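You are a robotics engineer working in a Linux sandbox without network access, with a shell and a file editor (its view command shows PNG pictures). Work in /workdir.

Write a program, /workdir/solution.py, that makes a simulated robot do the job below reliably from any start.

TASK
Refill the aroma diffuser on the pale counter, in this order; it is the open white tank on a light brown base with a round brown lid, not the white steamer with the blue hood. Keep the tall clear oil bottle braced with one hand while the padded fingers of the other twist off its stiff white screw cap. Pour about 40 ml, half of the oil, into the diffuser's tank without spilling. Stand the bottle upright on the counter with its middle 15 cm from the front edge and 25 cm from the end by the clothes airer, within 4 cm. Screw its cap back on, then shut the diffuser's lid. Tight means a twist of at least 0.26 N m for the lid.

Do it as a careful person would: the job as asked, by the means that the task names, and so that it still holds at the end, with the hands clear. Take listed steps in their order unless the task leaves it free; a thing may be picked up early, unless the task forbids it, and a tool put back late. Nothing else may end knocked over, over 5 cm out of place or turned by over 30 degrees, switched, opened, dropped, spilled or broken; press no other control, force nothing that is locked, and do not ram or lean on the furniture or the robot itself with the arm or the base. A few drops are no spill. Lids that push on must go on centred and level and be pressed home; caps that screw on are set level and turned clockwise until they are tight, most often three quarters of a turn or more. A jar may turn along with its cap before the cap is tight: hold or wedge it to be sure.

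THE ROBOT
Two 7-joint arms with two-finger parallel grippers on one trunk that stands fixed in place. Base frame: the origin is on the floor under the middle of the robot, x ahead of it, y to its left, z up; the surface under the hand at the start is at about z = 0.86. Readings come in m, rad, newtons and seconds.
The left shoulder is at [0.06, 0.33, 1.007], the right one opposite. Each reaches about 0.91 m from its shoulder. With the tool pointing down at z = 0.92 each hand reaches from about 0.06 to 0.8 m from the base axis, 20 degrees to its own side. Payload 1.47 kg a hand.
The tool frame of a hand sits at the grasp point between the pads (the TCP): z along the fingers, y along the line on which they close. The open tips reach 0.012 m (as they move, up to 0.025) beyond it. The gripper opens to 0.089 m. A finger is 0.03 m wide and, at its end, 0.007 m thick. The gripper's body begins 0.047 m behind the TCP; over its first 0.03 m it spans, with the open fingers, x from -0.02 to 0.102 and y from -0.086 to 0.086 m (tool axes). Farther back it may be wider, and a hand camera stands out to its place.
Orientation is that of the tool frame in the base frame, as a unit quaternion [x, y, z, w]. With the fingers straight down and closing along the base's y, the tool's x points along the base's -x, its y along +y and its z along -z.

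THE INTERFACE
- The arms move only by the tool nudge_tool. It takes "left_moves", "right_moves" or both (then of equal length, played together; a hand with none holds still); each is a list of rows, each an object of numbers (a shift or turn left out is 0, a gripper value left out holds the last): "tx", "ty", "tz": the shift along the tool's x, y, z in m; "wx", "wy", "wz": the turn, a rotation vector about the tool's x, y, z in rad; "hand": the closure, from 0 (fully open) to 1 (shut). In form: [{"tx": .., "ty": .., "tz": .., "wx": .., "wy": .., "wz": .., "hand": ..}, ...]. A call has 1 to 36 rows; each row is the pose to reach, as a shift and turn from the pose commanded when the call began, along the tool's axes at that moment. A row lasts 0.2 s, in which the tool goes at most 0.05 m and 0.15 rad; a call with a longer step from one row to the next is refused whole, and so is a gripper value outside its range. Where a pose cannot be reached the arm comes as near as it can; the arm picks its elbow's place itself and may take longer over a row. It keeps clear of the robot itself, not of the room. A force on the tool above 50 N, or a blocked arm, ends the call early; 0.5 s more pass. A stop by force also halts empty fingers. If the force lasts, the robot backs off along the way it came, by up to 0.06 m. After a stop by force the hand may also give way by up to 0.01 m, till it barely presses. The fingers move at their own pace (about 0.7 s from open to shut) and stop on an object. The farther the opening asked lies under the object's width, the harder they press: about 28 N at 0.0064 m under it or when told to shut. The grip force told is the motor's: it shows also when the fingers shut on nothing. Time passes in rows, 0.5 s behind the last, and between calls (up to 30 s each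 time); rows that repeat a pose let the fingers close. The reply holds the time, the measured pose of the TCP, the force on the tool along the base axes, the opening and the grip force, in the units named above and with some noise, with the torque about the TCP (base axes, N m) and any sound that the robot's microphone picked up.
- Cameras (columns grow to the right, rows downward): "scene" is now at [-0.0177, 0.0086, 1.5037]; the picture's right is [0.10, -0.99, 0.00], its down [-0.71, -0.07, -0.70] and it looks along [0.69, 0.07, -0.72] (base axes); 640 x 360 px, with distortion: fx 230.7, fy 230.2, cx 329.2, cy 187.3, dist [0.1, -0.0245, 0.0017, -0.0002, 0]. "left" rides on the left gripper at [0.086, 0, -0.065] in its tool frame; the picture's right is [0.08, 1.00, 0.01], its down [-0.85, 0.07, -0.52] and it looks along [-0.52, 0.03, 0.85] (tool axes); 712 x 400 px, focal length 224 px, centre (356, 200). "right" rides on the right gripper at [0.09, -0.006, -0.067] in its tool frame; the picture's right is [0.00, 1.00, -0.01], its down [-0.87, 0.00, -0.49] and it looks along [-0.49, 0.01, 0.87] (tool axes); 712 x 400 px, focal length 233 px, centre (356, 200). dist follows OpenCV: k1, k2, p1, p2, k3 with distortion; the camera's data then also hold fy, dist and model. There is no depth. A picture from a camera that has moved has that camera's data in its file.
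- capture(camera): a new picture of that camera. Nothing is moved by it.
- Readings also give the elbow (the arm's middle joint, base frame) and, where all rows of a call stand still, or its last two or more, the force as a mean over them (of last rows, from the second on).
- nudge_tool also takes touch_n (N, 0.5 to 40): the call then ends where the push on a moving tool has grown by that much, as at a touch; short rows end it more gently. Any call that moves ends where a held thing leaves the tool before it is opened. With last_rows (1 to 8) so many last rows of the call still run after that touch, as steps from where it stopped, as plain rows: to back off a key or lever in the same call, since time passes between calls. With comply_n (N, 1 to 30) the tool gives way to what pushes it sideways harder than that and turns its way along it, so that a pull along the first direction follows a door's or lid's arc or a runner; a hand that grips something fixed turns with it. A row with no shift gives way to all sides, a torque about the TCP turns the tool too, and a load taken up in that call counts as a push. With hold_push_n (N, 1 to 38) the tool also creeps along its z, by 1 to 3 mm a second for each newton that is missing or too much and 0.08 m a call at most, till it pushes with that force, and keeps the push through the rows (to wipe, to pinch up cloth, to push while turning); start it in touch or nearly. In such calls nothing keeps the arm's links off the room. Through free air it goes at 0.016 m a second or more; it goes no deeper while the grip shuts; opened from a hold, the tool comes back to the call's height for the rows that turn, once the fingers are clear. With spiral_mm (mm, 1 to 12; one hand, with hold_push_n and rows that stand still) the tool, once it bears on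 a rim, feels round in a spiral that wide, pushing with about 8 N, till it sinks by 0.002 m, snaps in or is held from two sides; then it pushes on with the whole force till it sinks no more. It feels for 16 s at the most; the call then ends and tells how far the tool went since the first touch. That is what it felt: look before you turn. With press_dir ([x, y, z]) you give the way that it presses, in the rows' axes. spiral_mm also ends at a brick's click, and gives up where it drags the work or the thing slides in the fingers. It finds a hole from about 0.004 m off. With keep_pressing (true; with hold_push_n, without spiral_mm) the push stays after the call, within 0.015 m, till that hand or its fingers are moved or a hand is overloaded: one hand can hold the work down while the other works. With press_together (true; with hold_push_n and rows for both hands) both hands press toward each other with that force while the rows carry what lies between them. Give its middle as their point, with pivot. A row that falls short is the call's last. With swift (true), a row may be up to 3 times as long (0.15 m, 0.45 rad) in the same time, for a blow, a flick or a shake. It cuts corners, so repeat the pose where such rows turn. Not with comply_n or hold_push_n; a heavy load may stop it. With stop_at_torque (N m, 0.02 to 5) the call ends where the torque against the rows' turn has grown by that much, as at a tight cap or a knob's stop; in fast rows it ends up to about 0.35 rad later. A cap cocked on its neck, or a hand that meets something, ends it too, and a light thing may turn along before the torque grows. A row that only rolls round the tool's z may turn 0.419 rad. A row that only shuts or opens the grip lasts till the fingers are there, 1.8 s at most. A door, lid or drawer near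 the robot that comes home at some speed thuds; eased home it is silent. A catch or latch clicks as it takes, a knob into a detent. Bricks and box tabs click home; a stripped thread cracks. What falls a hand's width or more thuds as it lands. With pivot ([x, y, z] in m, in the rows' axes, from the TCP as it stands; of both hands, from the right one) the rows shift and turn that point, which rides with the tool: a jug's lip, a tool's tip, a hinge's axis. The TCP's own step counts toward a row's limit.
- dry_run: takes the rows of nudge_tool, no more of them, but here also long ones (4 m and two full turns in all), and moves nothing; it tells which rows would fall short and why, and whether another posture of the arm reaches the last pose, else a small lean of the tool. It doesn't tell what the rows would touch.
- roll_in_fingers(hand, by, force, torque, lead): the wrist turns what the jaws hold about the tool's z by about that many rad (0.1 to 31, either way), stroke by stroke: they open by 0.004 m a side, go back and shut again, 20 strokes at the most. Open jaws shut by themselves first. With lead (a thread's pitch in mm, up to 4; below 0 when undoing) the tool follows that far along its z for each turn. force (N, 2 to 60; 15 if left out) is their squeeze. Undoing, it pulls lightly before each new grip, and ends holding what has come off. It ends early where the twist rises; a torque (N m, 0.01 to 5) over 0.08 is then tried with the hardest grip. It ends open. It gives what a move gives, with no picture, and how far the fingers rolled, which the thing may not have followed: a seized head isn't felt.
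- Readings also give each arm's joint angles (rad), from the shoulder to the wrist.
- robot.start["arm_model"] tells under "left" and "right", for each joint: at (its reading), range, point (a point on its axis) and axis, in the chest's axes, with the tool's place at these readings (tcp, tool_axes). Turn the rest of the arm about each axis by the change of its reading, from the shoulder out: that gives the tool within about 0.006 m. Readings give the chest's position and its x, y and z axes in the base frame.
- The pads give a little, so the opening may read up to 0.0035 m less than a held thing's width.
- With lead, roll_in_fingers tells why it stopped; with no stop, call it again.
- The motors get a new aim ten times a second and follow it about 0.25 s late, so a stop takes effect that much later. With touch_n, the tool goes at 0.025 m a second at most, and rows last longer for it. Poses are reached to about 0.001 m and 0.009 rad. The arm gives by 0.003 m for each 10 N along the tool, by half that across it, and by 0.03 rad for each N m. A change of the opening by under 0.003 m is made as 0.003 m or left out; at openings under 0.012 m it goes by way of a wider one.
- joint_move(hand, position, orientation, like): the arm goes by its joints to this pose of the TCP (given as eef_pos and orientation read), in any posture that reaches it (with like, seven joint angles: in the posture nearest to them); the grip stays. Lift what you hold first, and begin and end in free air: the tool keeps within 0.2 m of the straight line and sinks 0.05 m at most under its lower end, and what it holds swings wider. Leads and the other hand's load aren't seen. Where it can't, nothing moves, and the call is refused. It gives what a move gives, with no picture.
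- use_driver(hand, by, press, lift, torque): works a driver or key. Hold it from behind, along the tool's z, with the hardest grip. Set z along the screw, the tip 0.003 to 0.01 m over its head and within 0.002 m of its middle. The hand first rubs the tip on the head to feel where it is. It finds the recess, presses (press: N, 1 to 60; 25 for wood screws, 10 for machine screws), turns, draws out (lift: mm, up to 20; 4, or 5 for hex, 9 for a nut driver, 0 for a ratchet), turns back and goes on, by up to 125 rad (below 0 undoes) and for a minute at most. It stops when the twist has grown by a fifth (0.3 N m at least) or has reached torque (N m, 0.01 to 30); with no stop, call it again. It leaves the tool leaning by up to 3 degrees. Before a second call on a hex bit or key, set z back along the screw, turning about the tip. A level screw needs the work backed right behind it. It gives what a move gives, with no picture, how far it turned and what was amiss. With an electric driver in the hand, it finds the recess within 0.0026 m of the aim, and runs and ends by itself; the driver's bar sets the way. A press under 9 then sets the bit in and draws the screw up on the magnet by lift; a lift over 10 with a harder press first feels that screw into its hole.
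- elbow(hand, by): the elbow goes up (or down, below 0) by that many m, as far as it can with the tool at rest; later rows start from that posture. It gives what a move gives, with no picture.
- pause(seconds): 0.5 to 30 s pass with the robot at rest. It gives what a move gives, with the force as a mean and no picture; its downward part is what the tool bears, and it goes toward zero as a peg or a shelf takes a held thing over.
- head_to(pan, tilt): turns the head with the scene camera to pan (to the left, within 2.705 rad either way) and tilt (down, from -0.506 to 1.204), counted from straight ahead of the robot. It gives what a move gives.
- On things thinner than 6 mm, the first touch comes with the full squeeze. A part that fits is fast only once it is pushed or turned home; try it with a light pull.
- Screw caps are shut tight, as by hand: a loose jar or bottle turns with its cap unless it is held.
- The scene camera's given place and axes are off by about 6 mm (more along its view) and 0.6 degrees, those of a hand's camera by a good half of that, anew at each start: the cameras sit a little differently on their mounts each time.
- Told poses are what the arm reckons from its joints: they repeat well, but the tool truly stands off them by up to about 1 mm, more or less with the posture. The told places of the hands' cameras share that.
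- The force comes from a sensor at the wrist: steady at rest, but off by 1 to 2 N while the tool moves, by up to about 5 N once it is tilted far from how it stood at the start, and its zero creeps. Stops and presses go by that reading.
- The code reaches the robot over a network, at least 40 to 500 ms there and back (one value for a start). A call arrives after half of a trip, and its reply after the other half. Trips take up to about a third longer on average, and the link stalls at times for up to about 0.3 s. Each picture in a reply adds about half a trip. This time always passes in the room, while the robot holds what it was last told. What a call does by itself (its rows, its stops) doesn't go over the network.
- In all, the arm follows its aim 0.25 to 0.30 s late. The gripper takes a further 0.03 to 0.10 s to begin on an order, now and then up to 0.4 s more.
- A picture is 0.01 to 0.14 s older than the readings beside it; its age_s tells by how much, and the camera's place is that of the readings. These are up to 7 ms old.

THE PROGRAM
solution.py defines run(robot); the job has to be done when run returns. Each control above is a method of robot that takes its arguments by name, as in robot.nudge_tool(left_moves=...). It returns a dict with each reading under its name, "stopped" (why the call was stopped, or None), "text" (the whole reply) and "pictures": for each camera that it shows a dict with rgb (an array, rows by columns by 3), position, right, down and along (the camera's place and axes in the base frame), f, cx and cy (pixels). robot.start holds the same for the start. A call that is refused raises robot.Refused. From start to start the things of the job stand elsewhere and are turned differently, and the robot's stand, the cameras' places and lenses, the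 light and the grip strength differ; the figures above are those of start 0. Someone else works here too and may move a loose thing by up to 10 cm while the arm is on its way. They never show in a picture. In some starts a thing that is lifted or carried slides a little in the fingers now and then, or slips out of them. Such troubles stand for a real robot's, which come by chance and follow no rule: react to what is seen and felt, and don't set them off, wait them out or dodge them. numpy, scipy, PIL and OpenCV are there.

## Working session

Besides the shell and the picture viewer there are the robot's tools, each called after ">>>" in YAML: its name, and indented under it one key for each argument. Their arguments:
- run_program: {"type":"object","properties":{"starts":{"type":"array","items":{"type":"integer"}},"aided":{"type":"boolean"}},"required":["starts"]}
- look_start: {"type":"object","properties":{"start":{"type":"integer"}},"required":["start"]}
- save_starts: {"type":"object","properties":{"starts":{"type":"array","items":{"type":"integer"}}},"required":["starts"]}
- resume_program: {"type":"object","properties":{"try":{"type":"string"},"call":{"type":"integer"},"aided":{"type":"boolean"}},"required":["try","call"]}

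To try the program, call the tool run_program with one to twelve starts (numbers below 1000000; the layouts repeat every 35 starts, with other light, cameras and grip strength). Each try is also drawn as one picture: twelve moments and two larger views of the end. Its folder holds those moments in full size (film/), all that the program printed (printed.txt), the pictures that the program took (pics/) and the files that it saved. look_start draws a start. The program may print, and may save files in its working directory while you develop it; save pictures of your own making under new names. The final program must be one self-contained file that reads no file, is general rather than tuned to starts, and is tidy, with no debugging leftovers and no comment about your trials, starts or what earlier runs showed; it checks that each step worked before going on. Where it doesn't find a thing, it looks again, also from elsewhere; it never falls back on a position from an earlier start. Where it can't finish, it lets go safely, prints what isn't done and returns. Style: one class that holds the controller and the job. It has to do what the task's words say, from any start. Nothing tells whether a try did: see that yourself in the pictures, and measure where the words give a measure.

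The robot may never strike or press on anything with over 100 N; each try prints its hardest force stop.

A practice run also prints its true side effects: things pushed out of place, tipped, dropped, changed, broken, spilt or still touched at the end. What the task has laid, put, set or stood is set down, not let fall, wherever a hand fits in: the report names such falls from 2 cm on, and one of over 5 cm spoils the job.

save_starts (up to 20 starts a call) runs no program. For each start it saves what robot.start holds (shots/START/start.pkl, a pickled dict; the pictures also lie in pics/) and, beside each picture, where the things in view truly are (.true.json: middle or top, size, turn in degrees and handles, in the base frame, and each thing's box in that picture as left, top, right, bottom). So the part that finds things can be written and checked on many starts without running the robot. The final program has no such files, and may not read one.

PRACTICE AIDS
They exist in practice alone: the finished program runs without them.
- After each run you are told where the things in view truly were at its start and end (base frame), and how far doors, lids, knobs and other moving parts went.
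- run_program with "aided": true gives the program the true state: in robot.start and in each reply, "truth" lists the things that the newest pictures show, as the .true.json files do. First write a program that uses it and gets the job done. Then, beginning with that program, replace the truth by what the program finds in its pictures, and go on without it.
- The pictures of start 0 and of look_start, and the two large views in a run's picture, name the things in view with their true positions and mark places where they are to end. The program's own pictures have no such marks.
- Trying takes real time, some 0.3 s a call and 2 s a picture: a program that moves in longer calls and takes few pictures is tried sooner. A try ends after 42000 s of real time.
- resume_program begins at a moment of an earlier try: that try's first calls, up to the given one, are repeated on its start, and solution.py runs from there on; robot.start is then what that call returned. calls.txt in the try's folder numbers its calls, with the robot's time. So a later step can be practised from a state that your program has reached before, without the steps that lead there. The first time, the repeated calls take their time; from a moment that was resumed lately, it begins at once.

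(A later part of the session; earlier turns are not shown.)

```bash
cd /workdir; ls; ls dev; tail -40 runs/036_start4/log.txt; ls runs/036_start4 | head -30
```

```text
__pycache__
dev
pics
runs
shots
solution.py
src
start0
view
base.py
build.sh
e1.py
e2.py
e3.py
e4.py
ed.py
ends.py
harness.py
held_set.pkl
k1.py
k2.py
k3.py
k4.py
kin.py
lay.py
lg.sh
m3.sh
mall.sh
mk.sh
mock.py
mock2.py
mock3.py
modes.py
mont.py
old_lid.txt
old_spot.txt
pl.sh
place.py
rj.py
sol.py
summ.py
summ2.py
t1.py
t10.py
t11.py
t12.py
t13.py
t14.py
t15.py
t16.py
t17.py
t18.py
t19.py
t2.py
t20.py
t21.py
t22.py
t23.py
t24.py
t25.py
t26.py
t27.py
t28.py
t29.py
t3.py
t30.py
t31.py
t32.py
t33.py
t34.py
t35.py
t36.py
t37.py
t38.py
t39.py
t4.py
t40.py
t5.py
t6.py
t7.py
t8.py
t9.py
tr.sh
v028.py
x1.py
x2.py
x3.py
x4.py
x5.py
#274 t554.0 screw_cap_on/stand_bottle/fetch_cap/pick_cap_up/find_cap/look_down nudge_tool [13] p[ 0.393 -0.07   1.164] w88.8 F[ 0.1 -0.5  0.1]  
#275 t554.0 screw_cap_on/stand_bottle/fetch_cap/pick_cap_up/find_cap/look_down capture ['right']   
   shot 48
   cap [ 0.58  -0.118  0.88 ] [ 0.339  0.941 -0.   ] 0.1617523969691548 [[0.118, 0.183, 0.759], 13.0, 90]
#276 t557.0 screw_cap_on/stand_bottle/fetch_cap/pick_cap_up/find_cap/look_down nudge_tool [10] p[ 0.394 -0.302  1.164] w88.8 F[ 0.  -0.2  0.3]  
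#277 t557.0 screw_cap_on/stand_bottle/fetch_cap/pick_cap_up/find_cap/look_down capture ['right']   
   shot 49
   cap [ 0.522 -0.237  0.876] [ 0. -0.  1.] 0.17382386708934702 [[0.118, 0.183, 0.759], 13.0, 90]
#278 t561.1 screw_cap_on/stand_bottle/fetch_cap/pick_cap_up/find_cap/look_down nudge_tool [15] p[0.359 0.098 1.165] w88.8 F[ 0.4 -0.6  0.1]  
#279 t561.1 screw_cap_on/stand_bottle/fetch_cap/pick_cap_up/find_cap/look_down capture ['right']   
   shot 50
   cap [0.669 0.175 0.88 ] [ 0.552  0.834 -0.   ] 0.17939951680655275 [[0.118, 0.183, 0.759], 13.0, 90]
#280 t564.5 screw_cap_on/stand_bottle/fetch_cap/pick_cap_up/find_cap/look_down nudge_tool [12] p[ 0.54  -0.128  1.165] w88.8 F[ 0.2 -0.2 -0.2]  
#281 t564.5 screw_cap_on/stand_bottle/fetch_cap/pick_cap_up/find_cap/look_down capture ['right']   
   shot 51
   cap [ 0.812 -0.417  0.88 ] [-0.527  0.85  -0.   ] 0.14681908099341115 [[0.118, 0.183, 0.759], 13.0, 90]
#282 t567.8 screw_cap_on/stand_bottle/fetch_cap/pick_cap_up/find_cap/look_down nudge_tool [11] p[ 0.283 -0.18   1.163] w88.8 F[ 0.3 -0.2  0.2]  
#283 t567.8 screw_cap_on/stand_bottle/fetch_cap/pick_cap_up/find_cap/look_down capture ['right']   
   shot 52
   cap [ 0.649 -0.39   0.88 ] [ 0.537  0.843 -0.   ] 0.2266893583242066 [[0.118, 0.183, 0.759], 13.0, 90]
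#284 t572.0 screw_cap_on/stand_bottle/fetch_cap/pick_cap_up/find_cap/look_down nudge_tool [16] p[ 0.67  -0.33   1.044] w88.8 F[ 0.  -0.2  0.2]  
#285 t572.0 screw_cap_on/stand_bottle/fetch_cap/pick_cap_up/find_cap/look_down capture ['right']   
   shot 53
#286 t574.7 screw_cap_on/stand_bottle/fetch_cap/pick_cap_up/find_cap/look_down nudge_tool [9] p[ 0.531 -0.413  1.044] w88.8 F[ 0.1 -0.3  0.1]  
#287 t574.7 screw_cap_on/stand_bottle/fetch_cap/pick_cap_up/find_cap/look_down capture ['right']   
   shot 54
   fitcap [ 0.623 -0.383  0.88 ] [-0.161  0.987 -0.   ] 0.28303207457821267
#288 t577.8 screw_cap_on/stand_bottle/fetch_cap/pick_cap_up/find_cap/look_down nudge_tool [10] p[ 0.362 -0.504  1.166] w88.8 F[ 0.5 -0.5 -0.2]  
#289 t577.8 screw_cap_on/stand_bottle/fetch_cap/pick_cap_up/find_cap/look_down capture ['right']   
   shot 55
   cap [ 0.499 -0.408  0.88 ] [ 1.     0.023 -0.   ] 0.23913565807989867 [[0.118, 0.183, 0.759], 13.0, 90]
#290 t581.0 screw_cap_on/stand_bottle/fetch_cap/pick_cap_up/find_cap/look_down nudge_tool [11] p[ 0.522 -0.352  1.044] w88.8 F[ 0.1 -0.6  0.3]  
#291 t581.0 screw_cap_on/stand_bottle/fetch_cap/pick_cap_up/find_cap/look_down capture ['right']   
   shot 56
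#292 t583.3 screw_cap_on/stand_bottle/fetch_cap/pick_cap_up/find_cap/look_down nudge_tool [7] p[ 0.389 -0.402  1.044] w88.8 F[ 0.2 -0.3  0.2]  
#293 t583.3 screw_cap_on/stand_bottle/fetch_cap/pick_cap_up/find_cap/look_down capture ['right']   
   shot 57
   fitcap [ 0.503 -0.393  0.876] [ 0. -0.  1.] 0.22351254695337858
TROUBLE stand_bottle the fallen cap was not found
TROUBLE screw_cap_on the fallen cap was not found
c01_left_check_hold.pkl
c02_right_look_down.pkl
c03_right_look_down.pkl
c04_right_look_down.pkl
c05_right_look_down.pkl
c06_right_look_down.pkl
c07_right_look_down.pkl
c08_right_look_down.pkl
c09_right_look_down.pkl
c10_left_check_hold.pkl
c11_right_look_down.pkl
c12_right_look_down.pkl
c13_right_look_down.pkl
c14_right_look_down.pkl
c15_right_look_down.pkl
c16_right_look_down.pkl
c17_right_look_down.pkl
c18_right_look_down.pkl
c19_right_look_down.pkl
c20_right_look_down.pkl
c21_left_check_hold.pkl
c22_right_look_down.pkl
c23_right_look_down.pkl
c24_right_look_down.pkl
c25_right_look_down.pkl
c26_right_look_down.pkl
c27_right_look_down.pkl
c28_right_look_down.pkl
c29_right_look_down.pkl
c30_right_look_down.pkl
```

```bash
cd /workdir; wc -l src/*.py; cat dev/build.sh; cat dev/mk.sh
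```

```text
   83 src/00_head.py
   20 src/05_init.py
   74 src/10_geom.py
  100 src/20_views.py
  127 src/30_room.py
  102 src/35_bottle.py
   51 src/37_cap.py
   73 src/40_arm.py
  138 src/45_motion.py
  209 src/50_take.py
  180 src/55_cap.py
   28 src/58_oil.py
  136 src/60_pour.py
   79 src/70_lid.py
   50 src/80_job.py
 1450 total
#!/bin/bash
cd /workdir; cat src/*.py > dev/sol.py
#!/bin/bash
# dev build: mk.sh "DRY=1, FROM='x', TRY='007_start0'"
cd /workdir; cat src/*.py > dev/sol.py; (cat dev/sol.py; echo; echo "CFG = dict($1)"; cat dev/harness.py) > solution.py; python -m py_compile solution.py
```

```bash
cd /workdir; cut -c1-190 runs/036_start4/log.txt | head -150; ls runs/036_start4 | grep -v pkl
```

```text
== screw_cap_on after call 135 cpu 0
#136 t283.7 screw_cap_on/grip_at_neck/withdraw/grip nudge_tool [2] p[0.323 0.159 1.085] w88.8 F[ 0.1 -0.2  0.1]  
#137 t285.9 screw_cap_on/grip_at_neck/withdraw/shift nudge_tool [8] p[0.323 0.158 1.135] w88.8 F[-0.3 -0.3  0.1]  
#138 t289.4 screw_cap_on/grip_at_neck/withdraw/travel nudge_tool [14] p[ 0.38  -0.228  1.171] w88.8 F[ 0.5 -0.5  0.2]  
#139 t293.7 screw_cap_on/grip_at_neck/travel nudge_tool [17] p[0.328 0.156 1.119] w88.8 F[ 0.   0.3 -0.1]  
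#140 t296.1 screw_cap_on/grip_at_neck nudge_tool [9] p[0.328 0.156 1.068] w88.8 F[ 0.  -0.3  0. ]  
#141 t301.9 screw_cap_on/grip_at_neck/grip nudge_tool [2] p[0.325 0.156 1.066] w37.7 F[-4.1 -0.5 -2.6]  
#142 t303.8 screw_cap_on/grip_at_neck/withdraw/grip nudge_tool [2] p[0.325 0.157 1.066] w88.8 F[-0.2 -0.2 -0.1]  
#143 t306.0 screw_cap_on/grip_at_neck/withdraw/shift nudge_tool [8] p[0.327 0.157 1.119] w88.8 F[ 0.2 -0.2 -0.3]  
#144 t310.1 screw_cap_on/grip_at_neck/withdraw/travel nudge_tool [17] p[ 0.381 -0.229  1.171] w88.8 F[ 0.6 -0.2  0.1]  
#145 t314.2 screw_cap_on/grip_at_neck/travel nudge_tool [17] p[0.329 0.156 1.118] w88.8 F[ 0.2 -0.2  0.1]  
#146 t316.4 screw_cap_on/grip_at_neck nudge_tool [8] p[0.328 0.156 1.069] w88.8 F[ 0.  -0.3  0.4]  
#147 t322.3 screw_cap_on/grip_at_neck/grip nudge_tool [2] p[0.326 0.157 1.066] w37.7 F[-4.1 -0.8 -4.2]  
#148 t323.6 screw_cap_on/lift_cap/shift nudge_tool [5, 10] p[0.326 0.157 1.069] w37.7 F[-2.1  0.3 -2.6] stopped in row 2 (right hand): the force on the tool changed by as much as was asked; 
   joints [ 0.78  0.3   0.36  1.39 -0.11  1.48 -1.31] predicted [ 0.8   0.32  0.36  1.25 -0.11  1.59 -1.31]
TROUBLE screw_cap_on the cap still hangs on its thread
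== screw_cap_on after call 148 cpu 1
#149 t325.8 screw_cap_on/turn_cap roll_in_fingers ['right', 12, 60, 3, 0.42] p[0.325 0.156 1.068] w37.4 F[-1.1  2.2 -1.9] the jaws are shut, and hold nothing ['fingers rolled: 0.0']
#150 t327.2 screw_cap_on/grip_at_neck/withdraw/grip nudge_tool [2] p[0.325 0.156 1.069] w88.8 F[ 0.  -0.1  0. ]  
#151 t329.4 screw_cap_on/grip_at_neck/withdraw/shift nudge_tool [8] p[0.325 0.156 1.118] w88.8 F[-0.1  0.1  0. ]  
#152 t333.5 screw_cap_on/grip_at_neck/withdraw/travel nudge_tool [17] p[ 0.38  -0.228  1.172] w88.8 F[ 0.2  0.1 -0.1]  
#153 t337.6 screw_cap_on/grip_at_neck/travel nudge_tool [17] p[0.334 0.157 1.122] w88.8 F[ 0.2 -0.3  0.2]  
#154 t339.9 screw_cap_on/grip_at_neck nudge_tool [8] p[0.332 0.157 1.073] w88.8 F[0.1 0.1 0.3]  
#155 t345.9 screw_cap_on/grip_at_neck/grip nudge_tool [2] p[0.33  0.158 1.071] w37.4 F[-2.7 -0.4 -2.4]  
#156 t347.2 screw_cap_on/lift_cap/shift nudge_tool [5, 10] p[0.33  0.158 1.074] w37.4 F[-1.4 -0.1 -2.3] stopped in row 2 (right hand): the force on the tool changed by as much as was asked; 
   joints [ 0.77  0.3   0.36  1.37 -0.1   1.49 -1.32] predicted [ 0.79  0.34  0.37  1.21 -0.11  1.61 -1.31]
TROUBLE screw_cap_on the cap still hangs on its thread
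== screw_cap_on after call 156 cpu 1
#157 t349.4 screw_cap_on/turn_cap roll_in_fingers ['right', 12, 60, 3, 0.42] p[0.33  0.158 1.073] w37.7 F[-1.9 -1.1 -1.1] the jaws are shut, and hold nothing ['fingers rolled: 0.0']
#158 t350.8 screw_cap_on/grip_at_neck/withdraw/grip nudge_tool [2] p[0.33  0.158 1.074] w88.8 F[ 0.  -0.2  0.2]  
#159 t353.0 screw_cap_on/grip_at_neck/withdraw/shift nudge_tool [8] p[0.33  0.157 1.124] w88.8 F[-0.1 -0.1  0. ]  
#160 t357.1 screw_cap_on/grip_at_neck/withdraw/travel nudge_tool [17] p[ 0.38  -0.228  1.17 ] w88.8 F[ 0.2 -0.2  0.4]  
#161 t361.3 screw_cap_on/grip_at_neck/travel nudge_tool [17] p[0.338 0.158 1.127] w88.8 F[-0.1 -0.2  0. ]  ['heard: thud, thud']
#162 t363.7 screw_cap_on/grip_at_neck nudge_tool [9] p[0.335 0.158 1.076] w88.8 F[0.  0.  0.3]  
#163 t365.8 screw_cap_on/grip_at_neck/grip nudge_tool [2] p[0.335 0.158 1.076] w30.3 F[-0.1  2.6  0.4]  
#164 t367.2 screw_cap_on/grip_at_neck/withdraw/grip nudge_tool [2] p[0.335 0.158 1.076] w88.4 F[-0.2  0.   0. ]  
#165 t369.5 screw_cap_on/grip_at_neck/withdraw/shift nudge_tool [8] p[0.334 0.158 1.126] w88.4 F[-0.1 -0.4 -0.2]  
#166 t373.6 screw_cap_on/grip_at_neck/withdraw/travel nudge_tool [17] p[ 0.38  -0.228  1.171] w88.4 F[ 0.6 -0.2  0.2]  
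#167 t376.0 screw_cap_on/lift_cap/shift nudge_tool [5, 10] p[ 0.38  -0.228  1.211] w88.4 F[ 0.6 -0.5 -0.2]  
TROUBLE screw_cap_on the cap has slipped from the fingers
== screw_cap_on after call 167 cpu 2
#168 t377.8 screw_cap_on/grip_at_neck/withdraw/travel nudge_tool [5] p[ 0.38  -0.228  1.172] w88.4 F[ 0.8 -0.5  0.2]  
#169 t381.9 screw_cap_on/grip_at_neck/travel nudge_tool [17] p[0.335 0.158 1.125] w88.4 F[-0.2 -0.6  0.2]  
#170 t384.1 screw_cap_on/grip_at_neck nudge_tool [8] p[0.336 0.157 1.076] w88.4 F[ 0.  -0.3  0.1]  
#171 t386.1 screw_cap_on/grip_at_neck/grip nudge_tool [2] p[0.336 0.158 1.075] w30.3 F[0.1 2.2 0.1]  
#172 t387.7 screw_cap_on/grip_at_neck/withdraw/grip nudge_tool [2] p[0.335 0.157 1.076] w88.8 F[-0.1  0.   0.3]  
#173 t389.9 screw_cap_on/grip_at_neck/withdraw/shift nudge_tool [8] p[0.335 0.157 1.125] w88.8 F[-0.2 -0.3  0. ]  
#174 t394.0 screw_cap_on/grip_at_neck/withdraw/travel nudge_tool [17] p[ 0.381 -0.228  1.172] w88.8 F[ 0.7 -0.3  0. ]  
== stand_bottle after call 174 cpu 2
#175 t396.4 screw_cap_on/stand_bottle/fetch_cap/lift_bottle/shift nudge_tool [9] p[0.329 0.176 0.982] w64.4 F[ 0.1  0.2 -1.5]  
#176 t396.4 screw_cap_on/stand_bottle/fetch_cap/lift_bottle/check_hold capture ['left']   
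   shot 1
   held [-9.6, 0.0, 16.4] [1.    0.    0.017] match 0.76 err(tool) [-0.3, -0.4, -1.9] age 0
#177 t399.9 screw_cap_on/stand_bottle/fetch_cap/travel nudge_tool [12] p[0.342 0.322 1.061] w64.4 F[ 0.2  0.3 -1.3]  
#178 t400.9 screw_cap_on/stand_bottle/fetch_cap/pick_cap_up/grip nudge_tool [2] p[ 0.381 -0.227  1.172] w88.8 F[ 0.7 -0.6  0.2]  
#179 t403.5 screw_cap_on/stand_bottle/fetch_cap/pick_cap_up/find_cap/look_down nudge_tool [9] p[ 0.394 -0.07   1.164] w88.8 F[ 0.1 -0.7  0.1]  
#180 t403.5 screw_cap_on/stand_bottle/fetch_cap/pick_cap_up/find_cap/look_down capture ['right']   
   shot 2
   cap [ 0.782 -0.147  0.88 ] [ 0.344  0.939 -0.   ] 0.18159284800125158 [[0.118, 0.183, 0.759], 13.0, 90]
#181 t406.5 screw_cap_on/stand_bottle/fetch_cap/pick_cap_up/find_cap/look_down nudge_tool [10] p[ 0.394 -0.301  1.166] w88.8 F[ 0.4 -0.2  0.1]  
#182 t406.5 screw_cap_on/stand_bottle/fetch_cap/pick_cap_up/find_cap/look_down capture ['right']   
   shot 3
   cap [ 0.523 -0.236  0.876] [ 0. -0.  1.] 0.18297226679346643 [[0.118, 0.183, 0.759], 13.0, 90]
#183 t410.6 screw_cap_on/stand_bottle/fetch_cap/pick_cap_up/find_cap/look_down nudge_tool [15] p[0.358 0.097 1.165] w88.8 F[ 0.3 -0.8  0.1]  
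#184 t410.6 screw_cap_on/stand_bottle/fetch_cap/pick_cap_up/find_cap/look_down capture ['right']   
   shot 4
   cap [0.669 0.176 0.88 ] [ 0.57   0.822 -0.   ] 0.18611778653301947 [[0.118, 0.183, 0.759], 13.0, 90]
#185 t414.1 screw_cap_on/stand_bottle/fetch_cap/pick_cap_up/find_cap/look_down nudge_tool [12] p[ 0.539 -0.128  1.165] w88.8 F[ 0.3 -0.5  0. ]  
#186 t414.1 screw_cap_on/stand_bottle/fetch_cap/pick_cap_up/find_cap/look_down capture ['right']   
   shot 5
   cap [ 0.587 -0.126  0.88 ] [ 0.033  0.999 -0.   ] 0.15617845960510146 [[0.118, 0.183, 0.759], 13.0, 90]
#187 t417.4 screw_cap_on/stand_bottle/fetch_cap/pick_cap_up/find_cap/look_down nudge_tool [11] p[ 0.283 -0.179  1.164] w88.8 F[ 0.4 -0.4  0.3]  
#188 t417.4 screw_cap_on/stand_bottle/fetch_cap/pick_cap_up/find_cap/look_down capture ['right']   
   shot 6
   cap [ 0.505 -0.391  0.88 ] [-0.017  1.    -0.   ] 0.1565986984744891 [[0.118, 0.183, 0.759], 13.0, 90]
#189 t421.1 screw_cap_on/stand_bottle/fetch_cap/pick_cap_up/find_cap/look_down nudge_tool [13] p[ 0.36  -0.505  1.165] w88.8 F[ 0.1 -0.3  0.4]  
#190 t421.1 screw_cap_on/stand_bottle/fetch_cap/pick_cap_up/find_cap/look_down capture ['right']   
   shot 7
   cap [ 0.726 -0.411  0.88 ] [-0.124  0.992 -0.   ] 0.2376109022634124 [[0.118, 0.183, 0.759], 13.0, 90]
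#191 t425.2 screw_cap_on/stand_bottle/fetch_cap/pick_cap_up/find_cap/look_down nudge_tool [15] p[ 0.712 -0.349  1.043] w88.8 F[ 0.4 -0.3 -0.1]  
#192 t425.2 screw_cap_on/stand_bottle/fetch_cap/pick_cap_up/find_cap/look_down capture ['right']   
   shot 8
#193 t427.5 screw_cap_on/stand_bottle/fetch_cap/pick_cap_up/find_cap/look_down nudge_tool [7] p[ 0.606 -0.443  1.045] w88.8 F[ 0.4 -0.5  0. ]  
#194 t427.5 screw_cap_on/stand_bottle/fetch_cap/pick_cap_up/find_cap/look_down capture ['right']   
   shot 9
   fitcap [ 0.73  -0.443  0.88 ] [-0.168  0.986 -0.   ] 0.2667273410958597
TROUBLE stand_bottle the fallen cap was not found
TROUBLE screw_cap_on the fallen cap was not found
== screw_cap_on after call 194 cpu 5
== stand_bottle after call 194 cpu 5
#195 t427.5 screw_cap_on/stand_bottle/fetch_cap/lift_bottle/check_hold capture ['left']   
   shot 10
   held [-9.6, 0.0, 16.5] [1.    0.    0.016] match 0.74 err(tool) [-0.4, -0.8, -1.4] age 0
#196 t429.6 screw_cap_on/stand_bottle/fetch_cap/travel nudge_tool [4] p[0.342 0.321 1.061] w64.4 F[ 0.4  0.2 -1.2]  
#197 t430.7 screw_cap_on/stand_bottle/fetch_cap/pick_cap_up/grip nudge_tool [2] p[ 0.607 -0.442  1.045] w88.8 F[ 0.4 -0.6  0.1]  
#198 t434.8 screw_cap_on/stand_bottle/fetch_cap/pick_cap_up/find_cap/look_down nudge_tool [17] p[ 0.395 -0.07   1.165] w88.8 F[ 0.3 -0.5  0. ]  
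#199 t434.8 screw_cap_on/stand_bottle/fetch_cap/pick_cap_up/find_cap/look_down capture ['right']   
   shot 11
   cap [ 0.61  -0.127  0.88 ] [ 0.487  0.873 -0.   ] 0.18246320715276723 [[0.118, 0.183, 0.759], 13.0, 90]
#200 t437.9 screw_cap_on/stand_bottle/fetch_cap/pick_cap_up/find_cap/look_down nudge_tool [10] p[ 0.394 -0.301  1.164] w88.8 F[ 0.4 -0.3 -0.2]  
#201 t437.9 screw_cap_on/stand_bottle/fetch_cap/pick_cap_up/find_cap/look_down capture ['right']   
   shot 12
   cap [ 0.613 -0.375  0.88 ] [-0.315  0.949 -0.   ] 0.17422348498719495 [[0.118, 0.183, 0.759], 13.0, 90]
#202 t442.0 screw_cap_on/stand_bottle/fetch_cap/pick_cap_up/find_cap/look_down nudge_tool [15] p[0.358 0.097 1.163] w88.8 F[ 0.2 -0.8  0. ]  
#203 t442.0 screw_cap_on/stand_bottle/fetch_cap/pick_cap_up/find_cap/look_down capture ['right']   
   shot 13
   cap [0.67  0.175 0.88 ] [ 0.594  0.804 -0.   ] 0.17965593572288266 [[0.118, 0.183, 0.759], 13.0, 90]
#204 t445.5 screw_cap_on/stand_bottle/fetch_cap/pick_cap_up/find_cap/look_down nudge_tool [12] p[ 0.54  -0.127  1.164] w88.8 F[ 0.3 -0.5  0.1]  
#205 t445.5 screw_cap_on/stand_bottle/fetch_cap/pick_cap_up/find_cap/look_down capture ['right']   
   shot 14
   cap [ 0.81  -0.422  0.88 ] [-0.417  0.909 -0.   ] 0.14986910478747614 [[0.118, 0.183, 0.759], 13.0, 90]
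#206 t448.8 screw_cap_on/stand_bottle/fetch_cap/pick_cap_up/find_cap/look_down nudge_tool [11] p[ 0.283 -0.18   1.165] w88.8 F[ 0.7 -0.5  0.2]  
#207 t448.8 screw_cap_on/stand_bottle/fetch_cap/pick_cap_up/find_cap/look_down capture ['right']   
   shot 15
   cap [ 0.491 -0.399  0.88 ] [ 0.776  0.63  -0.   ] 0.20515034377885155 [[0.118, 0.183, 0.759], 13.0, 90]
#208 t452.3 screw_cap_on/stand_bottle/fetch_cap/pick_cap_up/find_cap/look_down nudge_tool [12] p[ 0.514 -0.346  1.045] w88.8 F[ 0.2 -0.4  0.4]  
#209 t452.3 screw_cap_on/stand_bottle/fetch_cap/pick_cap_up/find_cap/look_down capture ['right']   
   shot 16
#210 t454.6 screw_cap_on/stand_bottle/fetch_cap/pick_cap_up/find_cap/look_down nudge_tool [7] p[ 0.381 -0.391  1.045] w88.8 F[ 0.5 -0.3  0.3]  
#211 t454.6 screw_cap_on/stand_bottle/fetch_cap/pick_cap_up/find_cap/look_down capture ['right']   
   shot 17
   fitcap [ 0.507 -0.389  0.88 ] [-0.11   0.994 -0.   ] 0.22965999836626627
#212 t457.3 screw_cap_on/stand_bottle/fetch_cap/pick_cap_up/find_cap/look_down nudge_tool [8] p[ 0.361 -0.505  1.164] w88.8 F[ 0.4 -0.3  0. ]  
#213 t457.3 screw_cap_on/stand_bottle/fetch_cap/pick_cap_up/find_cap/look_down capture ['right']   
   shot 18
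   cap [ 0.727 -0.411  0.88 ] [-0.126  0.992 -0.   ] 0.2313693064315947 [[0.118, 0.183, 0.759], 13.0, 90]
#214 t461.3 screw_cap_on/stand_bottle/fetch_cap/pick_cap_up/find_cap/look_down nudge_tool [15] p[ 0.711 -0.346  1.044] w88.8 F[ 0.4 -0.4  0. ]  
#215 t461.3 screw_cap_on/stand_bottle/fetch_cap/pick_cap_up/find_cap/look_down capture ['right']   
   shot 19
#216 t463.6 screw_cap_on/stand_bottle/fetch_cap/pick_cap_up/find_cap/look_down nudge_tool [7] p[ 0.608 -0.443  1.045] w88.8 F[ 0.5 -0.5  0. ]  
#217 t463.6 screw_cap_on/stand_bottle/fetch_cap/pick_cap_up/find_cap/look_down capture ['right']   
   shot 20
   fitcap [ 0.763 -0.446  0.88 ] [ 0.14  0.99 -0.  ] 0.3069349726012045
TROUBLE stand_bottle the fallen cap was not found
TROUBLE screw_cap_on the fallen cap was not found
== screw_cap_on after call 217 cpu 8
== stand_bottle after call 217 cpu 8
#218 t463.6 screw_cap_on/stand_bottle/fetch_cap/lift_bottle/check_hold capture ['left']   
   shot 21
   held [-9.5, 0.0, 16.3] [1.    0.    0.016] match 0.75 err(tool) [-0.2, -0.7, -1.6] age 0
#219 t465.8 screw_cap_on/stand_bottle/fetch_cap/travel nudge_tool [4] p[0.343 0.321 1.062] w64.4 F[ 0.3  0.3 -1.2]  
#220 t466.8 screw_cap_on/stand_bottle/fetch_cap/pick_cap_up/grip nudge_tool [2] p[ 0.608 -0.443  1.045] w88.8 F[ 0.5 -0.4  0. ]  
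#221 t471.0 screw_cap_on/stand_bottle/fetch_cap/pick_cap_up/find_cap/look_down nudge_tool [17] p[ 0.393 -0.071  1.165] w88.8 F[ 0.5 -0.4  0.2]  
#222 t471.0 screw_cap_on/stand_bottle/fetch_cap/pick_cap_up/find_cap/look_down capture ['right']   
   shot 22
   cap [ 0.615 -0.129  0.88 ] [ 0.48   0.877 -0.   ] 0.21900909336129398 [[0.118, 0.183, 0.759], 13.0, 90]
#223 t471.0 screw_cap_on/stand_bottle/fetch_cap/pick_cap_up/find_cap/look_down capture ['right']   
   shot 23
#224 t475.3 screw_cap_on/stand_bottle/fetch_cap/pick_cap_up/find_cap/look_down nudge_tool [15] p[ 0.482 -0.149  1.044] w88.8 F[ 0.6 -0.8  0.1]  
#225 t475.3 screw_cap_on/stand_bottle/fetch_cap/pick_cap_up/find_cap/look_down capture ['right']   
calls.txt
film
film.png
log.txt
pics
printed.txt
solution.py
```

```bash
cd /workdir; cat src/00_head.py src/05_init.py src/50_take.py
```

```text
"""Refill the aroma diffuser: uncap the oil, pour half of it, stand and cap the bottle, shut the lid.

The left hand holds the bottle from the side and pours; the right hand works the cap from above.
Things are found by fitting their shapes to the pictures. Lengths are in m, angles in degrees
unless they go to the robot, and volumes in ml. A pose is a pair (position, rotation matrix).
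"""
import cv2
import numpy as np
from scipy.ndimage import gaussian_filter
from scipy.optimize import least_squares, minimize
from scipy.spatial.transform import Rotation, Slerp

UP = np.array([0.0, 0.0, 1.0])
HANDS = ("left", "right")
CAMERAS = ("scene", *HANDS)
ROW_TIME = 0.2

# Edges of a finger, measured from its pad in tool axes: both ends and the way out of the finger.
FINGER_EDGES = (((0.011, 0, 0.0115), (-0.011, 0, 0.0115), (0, -1, 0)),
                ((-0.014, 0, 0.009), (-0.014, 0, -0.016), (0, -1, 0)),
                ((0.014, 0.0015, 0.0115), (0.014, 0.0055, 0.0115), (0, 0, 1)),
                ((0.014, 0.0077, 0.01), (0.014, 0.0077, 0.001), (0, 1, 0)))

# Balls (x, y, z, radius) that hold a gripper with its camera, and its open fingers.
HAND_BALLS = np.array([(0, 0.022, -0.075, 0.031), (0, -0.022, -0.075, 0.031), (0, 0, -0.125, 0.044), (0, 0, -0.19, 0.042),
                       (0, 0, -0.25, 0.046), (0.05, 0, -0.095, 0.018), (0.09, 0, -0.078, 0.024)])
OPEN_HAND_BALLS = np.vstack([HAND_BALLS] + [[(0, 0.046 * s, 0, 0.016), (0, 0.055 * s, -0.028, 0.018),
                                             (0, 0.064 * s, -0.055, 0.022)] for s in (-1, 1)])
FOREARM_RADII = (0.048, 0.048, 0.052, 0.06, 0.075, 0.048, 0.048)
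SHUT_HAND_BALLS = np.vstack([HAND_BALLS, (0, 0.034, -0.042, 0.019), (0, -0.034, -0.042, 0.019)])
SHUT_TIP, TIP_HALF = 0.025, 0.014
RIGHT_POSTURE = (0.2, -0.6, -0.3, 2.1, 0.7, 1.4, -1.4)
ARM_SPAN, STRAIGHT_ELBOW = 0.66, 0.55
TRUNK_RADIUS = 0.05

# The furniture, measured from the counter's front left corner.
COUNTER_HEIGHT = 0.86
COUNTER_THICKNESS = 0.035
WALL_DEPTH = 0.59
SHELF = (0.42, 0.37, 0.51)
AIRER_GAP = 0.28
CLUTTER_HEIGHT = {"left": 0.0, "right": 0.08}
GOAL = (0.15, 0.25)
CAP_SPOT = (0.16, 0.41)
POSTS = {"left": (0.17, 0.15, 0.25, 10), "right": (0.17, 0.64, 0.31, 22)}
USUAL_AZIMUTH = {"left": -85.0, "right": 70.0}
DRAW_BACK = {"left": 0.085, "right": 0.05}

# The bottle, measured from the middle of its foot.
BODY_HALF = 0.0374
BODY_SQUARENESS = 3.15
INNER_HALF, INNER_FLOOR = 0.0357, 0.003
RING_HEIGHT = 0.1085
BAND_HEIGHT = 0.0245
GRASP_HEIGHT = 0.065
BOTTLE_BALLS = np.array([(0, 0, z, radius) for z, radius in ((0.025, 0.045), (0.065, 0.044), (0.105, 0.044),
                                                             (0.145, 0.03), (0.175, 0.021), (0.2, 0.02))])
BOTTLE_PROFILE = ((0.122, 0.04), (0.17, 0.015), (0.186, 0.0185))
MOUTH_HEIGHT = 0.213
CAP_TOP = 0.216
CAP_RADIUS = 0.0185
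CAP_GRIP_HEIGHT = 0.208
CAP_LENGTH = 0.03
CAP_LEAD, CAP_TORQUE = 3, 0.42
CLOSURE_ROUND_CAP = 0.35

# The pour: the tilts to carry the bottle at and just short of the flow, and what it keeps at steeper ones.
DOSE, DOSE_TOLERANCE = 40.0, 5.0
CARRY_TILT, POUR_START = 72.0, 92.0
EMPTY_TILT, KEPT_PER_DEGREE = 111.0, 6.6

# The diffuser, measured from the middle of its foot, and its lid, measured from the hinge.
RIM_HEIGHT = 0.115
HINGE = np.array([0.056, 0.0, 0.116])
LID_OPEN = 95.0
LID_PROFILE = ((0.0, 0.054), (0.022, 0.054), (0.082, 0.007))
TAB_ROOT, TAB_END, TAB_BACK = 0.109, 0.128, 0.007
LID_TAB, LID_SHOULDER = np.array([(-0.118, 0, TAB_BACK), (-0.073, 0.037, 0.036)])


class DiffuserRefill:
    """The controller and the job."""

    def __init__(self, robot):
        self.robot = robot
        self.reading = robot.start
        self.random = np.random.default_rng(0)
        self.mounts = {hand: self.chain(self.inverse(self.camera_pose(robot.start["pictures"][hand])), self.pose(hand))
                       for hand in HANDS}
        self.camera_shift = {hand: np.zeros(3) for hand in HANDS}
        self.corner = self.counter_axes = self.diffuser = self.held = None
        self.neighbours, self.height_known = [], False
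        self.neck_offset = np.zeros(3)
        self.cap_state, self.cap_turn = "tight", 0.0
        self.oil, self.oil_to_keep = 2 * DOSE, None
        self.ring = self.outline(BODY_HALF, RING_HEIGHT, BODY_SQUARENESS, 56)
        self.label_lines = np.vstack([self.ring, self.outline(BODY_HALF, BAND_HEIGHT, BODY_SQUARENESS, 24)])
        self.diffuser_shape = (
            np.vstack([self.outline(half, z, 14.0, 16) for half, z in ((0.0645, 0.006), (0.0645, 0.038), (0.058, 0.046))]),
            np.vstack([self.outline(half, z, 4.0, 16) for half, z in ((0.05, 0.047), (0.05, RIM_HEIGHT))]),
            np.vstack([self.outline(radius, z, count=16) for z, radius in LID_PROFILE]) - [HINGE[0], 0, 0],
            self.grid([-TAB_END, -0.1], [-0.014, 0.014], [0.002, TAB_BACK]))

    # ------------------------------------------------------------------ looking round

    def survey(self):
        """Calibrate the hand cameras, then find the counter and what stands on it."""
        views = [self.make_view(*pair) for pair in self.robot.start["pictures"].items()]
        for view in views:
            if view["camera"] in HANDS:
                self.calibrate_camera(view)
        pan, tilt = self.reading["head pan, tilt"]
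        for glance in (0.4, -0.4, None):
            if self.fit_counter(views, COUNTER_HEIGHT) > 0.1:
                break
            if glance is None:
                raise RuntimeError("the counter's corner was not found")
            self.reading = self.robot.head_to(pan=pan + glance, tilt=tilt + 0.15)
            views.append(self.look("scene"))
        for hand in HANDS[::-1]:
            self.follow(hand, [self.post(hand)])
        self.raise_elbow("left")
        self.face_the_work()
        later = [self.look(camera) for camera in CAMERAS]
        self.fit_counter(views + later, COUNTER_HEIGHT)
        self.neighbours = self.find_neighbours(views + later)
        self.find_diffuser(later)

    def face_the_work(self):
        pan = np.radians(self.azimuth(self.on_counter(0.35, 0.35)))
        self.reading = self.robot.head_to(pan=float(pan), tilt=0.8)

    def best_diffuser(self, views, guesses):
        return max((self.fit_diffuser(views, guess) for guess in [*guesses, self.spot_diffuser(views)]),
                   key=lambda pair: pair[1])

    def find_diffuser(self, views, lid_angles=()):
        """Find the diffuser where it was last seen, also with its lid at other angles, or open anywhere else."""
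        known = [] if self.diffuser is None else [self.with_lid(angle) for angle in (self.diffuser[4], *lid_angles)]
        for pan in (None, 0.3, -0.3):
            if pan is not None:
                self.reading = self.robot.head_to(pan=pan, tilt=0.7)
                views = [self.look("scene"), self.look("right")]
            state, match = self.best_diffuser(views, known)
            if match > 0.4:
                self.diffuser = state
                return
        raise RuntimeError("the diffuser was not found")

    def differs(self, state):
        """Whether a state is too far from the diffuser's for both to be the same."""
        return np.linalg.norm(state[:2] - self.diffuser[:2]) > 0.02 or abs(self.wrap(state[3] - self.diffuser[3])) > 15

    def update_diffuser(self, cameras):
        """Find the diffuser anew in a clear view; tells whether it has moved."""
        known = self.diffuser
        self.find_diffuser([self.look(camera) for camera in cameras])
        if self.differs(known):
            return True
        self.diffuser = known
        return False

    def diffuser_seems_moved(self):
        """Whether the diffuser, which an arm may partly hide, shows clearly better somewhere else."""
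        views = [self.look("scene"), self.look("right")]
        state, match = self.best_diffuser(views, [self.diffuser])
        return self.differs(state) and match > max(self.fit_diffuser(views, self.diffuser, 0)[1] + 0.1, 0.3)

    def find_bottle(self, last=None):
        """Foot and yaw of the standing bottle; the left camera alone tells them best once it is near."""
        for attempt in range(3):
            close = self.look("left")
            found = None if last is None else self.bottle_near(close, last)
            if found:
                return found
            views = [close, self.look("scene"), self.look("right")]
            place, match = self.spot_bottle(views)
            found = self.bottle_near(close, place)
            if found or match > 0.38:
                return found or self.fit_bottle(views, place, 0.3)[:2]
            if attempt == 0:
                for hand in HANDS:
                    self.withdraw(hand)
            elif attempt == 1:
                self.travel("left", [(self.on_counter(0.2, 0.25, 0.3), self.pointing(-80, 25))])
        raise RuntimeError("the bottle was not found standing")

    def bottle_near(self, view, place):
        """Foot and yaw of the bottle if a view shows it from close by at about this place."""
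        if np.linalg.norm(view["position"] - place) > 0.36:
            return None
        foot, yaw, match = self.fit_bottle([view], place)
        return (foot, yaw) if match > 0.25 else None

    # ------------------------------------------------------------------ taking the bottle

    def approach_poses(self, foot, azimuth):
        """The left hand's stations on its way to the bottle; the last is the grasp."""
        grasp, between = foot + GRASP_HEIGHT * UP, (azimuth - 85) / 2
        return [(grasp - back * self.heading(a) + rise * UP, self.pointing(a))
                for a, back, rise in ((between, 0.17, 0.1), (azimuth, 0.125, 0.04), (azimuth, 0.08, 0), (azimuth, 0.001, 0))]

    def above_cap(self, foot, twist=0.0, rise=0.0):
        return foot + (CAP_GRIP_HEIGHT + rise) * UP, self.pointing(USUAL_AZIMUTH["right"] + twist, 90)

    def rate_grasps(self, feet, azimuths):
        """The room for the left hand to take the bottle at these places from these sides."""
        ways = self.routes("left", [self.approach_poses(*pair) for pair in zip(feet, azimuths)], 3)
        return self.rate_paths("left", ways, OPEN_HAND_BALLS, self.neighbours)

    def reaches_cap(self, feet):
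        """Whether the right hand gets above the cap of the bottle at each of these places."""
        tops = self.routes("right", [[self.above_cap(foot, rise=0.05)] for foot in feet])
        return self.rate_paths("right", tops, HAND_BALLS, self.neighbours, first=-1) > 0.013

    def choose_grasp(self, foot, yaw, limit):
        """The left hand's azimuth, its skew against the bottle's flat sides, up to a limit, and its room."""
        skews = np.arange(-limit, limit + 1, 4)
        azimuths = self.wrap(yaw + 90, 90) - 90 + skews
        room = self.rate_grasps([foot] * len(skews), azimuths)
        best = np.argmax(np.minimum(room, 0.015) - 0.008 * np.abs(skews) / limit)
        return azimuths[best], skews[best], room[best]

    def take_bottle(self):
        """Close the left hand on two flat sides of the bottle, looking anew at each station on the way."""
        for hand in HANDS:
            self.withdraw(hand)
        station, seen, resets = 0, None, 0
        for _ in range(16):
            foot, yaw = self.find_bottle(seen)
            if station and np.linalg.norm(foot - seen) > 0.025:
                self.shift("left", 0.04 * UP - 0.05 * self.pose("left")[1][:, 2])
                station = 0
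                continue
            seen, self.corner[2] = foot, foot[2]
            if station == 0:
                azimuth, skew, room = self.choose_grasp(foot, yaw, 8)
                if room < 0.01:
                    if resets < 3 and self.reaches_cap([foot])[0]:
                        self.make_room(foot, yaw)
                        resets += 1
                        continue
                    azimuth, skew, room = self.choose_grasp(foot, yaw, 36)
                if room < 0:
                    raise RuntimeError("there is no room to take the bottle")
            azimuth += self.wrap(yaw + skew - azimuth, 90)
            poses = self.approach_poses(foot, azimuth)
            if station < len(poses) - 1:
                self.follow("left", [poses[station]], 0.12)
                station += 1
            else:
                return self.close_on_bottle(poses[-1], (foot, self.turn(UP, azimuth - skew)))
        raise RuntimeError("the hand does not get to the bottle")

    def close_on_bottle(self, grasp, bottle):
        if self.follow("left", [(self.place(grasp, -0.06 * UP), grasp[1]), grasp], touch=8):
            raise RuntimeError("the left hand met something on its way")
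        self.grip("left", 1.0)
        foot, axes = self.chain(self.inverse(self.pose("left")), bottle)
        held, match = self.fit_held(self.look("left"), (foot * [1, 0, 1], axes))
        if not self.holds_bottle() or match < 0.3:
            raise RuntimeError("the fingers missed the bottle")
        self.held, self.height_known = held, True

    def holds_bottle(self):
        return 0.05 < self.width("left") < 0.082

    def check_hold(self):
        """See how the bottle sits in the fingers now; gives the view."""
        view = self.look("left")
        held, match = self.fit_held(view, self.held)
        if match > 0.3:
            self.held = held
        return view

    def bottle_stands(self):
        return self.bottle_pose()[0][2] < self.corner[2] + 0.012

    def lift_bottle(self):
        if self.bottle_stands():
            self.shift("left", 0.04 * UP, speed=0.04)
        self.check_hold()

    def bottle_pose(self):
        return self.chain(self.pose("left"), self.held)

    def bottle_columns(self):
        """The held bottle as upright things (place, radius, height) that the arms keep off."""
        foot = self.bottle_pose()[0]
        return [(foot, radius, foot[2] - self.corner[2] + top) for radius, top in ((0.045, 0.15), (0.024, CAP_TOP))]

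    def make_room(self, foot, yaw):
        """Stand the shut bottle so that the left hand can get at it."""
        options = self.grid(np.arange(-0.12, 0.05, 0.04), np.arange(-0.12, 0.13, 0.04), [-100, -88, -76])
        feet = foot + options * [1, 1, 0]
        depth = (feet - self.corner) @ self.counter_axes[:, 0]
        room = np.min([self.rate_grasps(feet, options[:, 2]), depth - 0.08, np.where(self.reaches_cap(feet), 0.018, -1),
                       self.room_distance(feet + 0.09 * UP, self.neighbours) - 0.06], 0)
        best = np.argmax(room - 0.05 * np.linalg.norm(options[:, :2], axis=1) - 1e-4 * np.abs(options[:, 2] + 88))
        self.move_by_cap(foot, feet[best], self.wrap(options[best, 2] - yaw, 90))

    def move_by_cap(self, foot, goal, twist):
        """With the right hand on its cap, lift the shut bottle a little and stand it elsewhere."""
        self.travel("right", [self.above_cap(foot, -twist / 2, 0.05)])
        if np.linalg.norm(self.find_bottle()[0] - foot) < 0.015:
            self.follow("right", [self.above_cap(foot, -twist / 2)], 0.05)
            self.grip("right", 1.0)
        if self.holds_cap():
            self.follow("right", [self.above_cap(foot, -twist / 2, 0.008), self.above_cap(goal, twist / 2, 0.008)], 0.06, 25)
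            self.shift("right", -0.012 * UP, speed=0.008, touch=4)
        self.withdraw("right")
```

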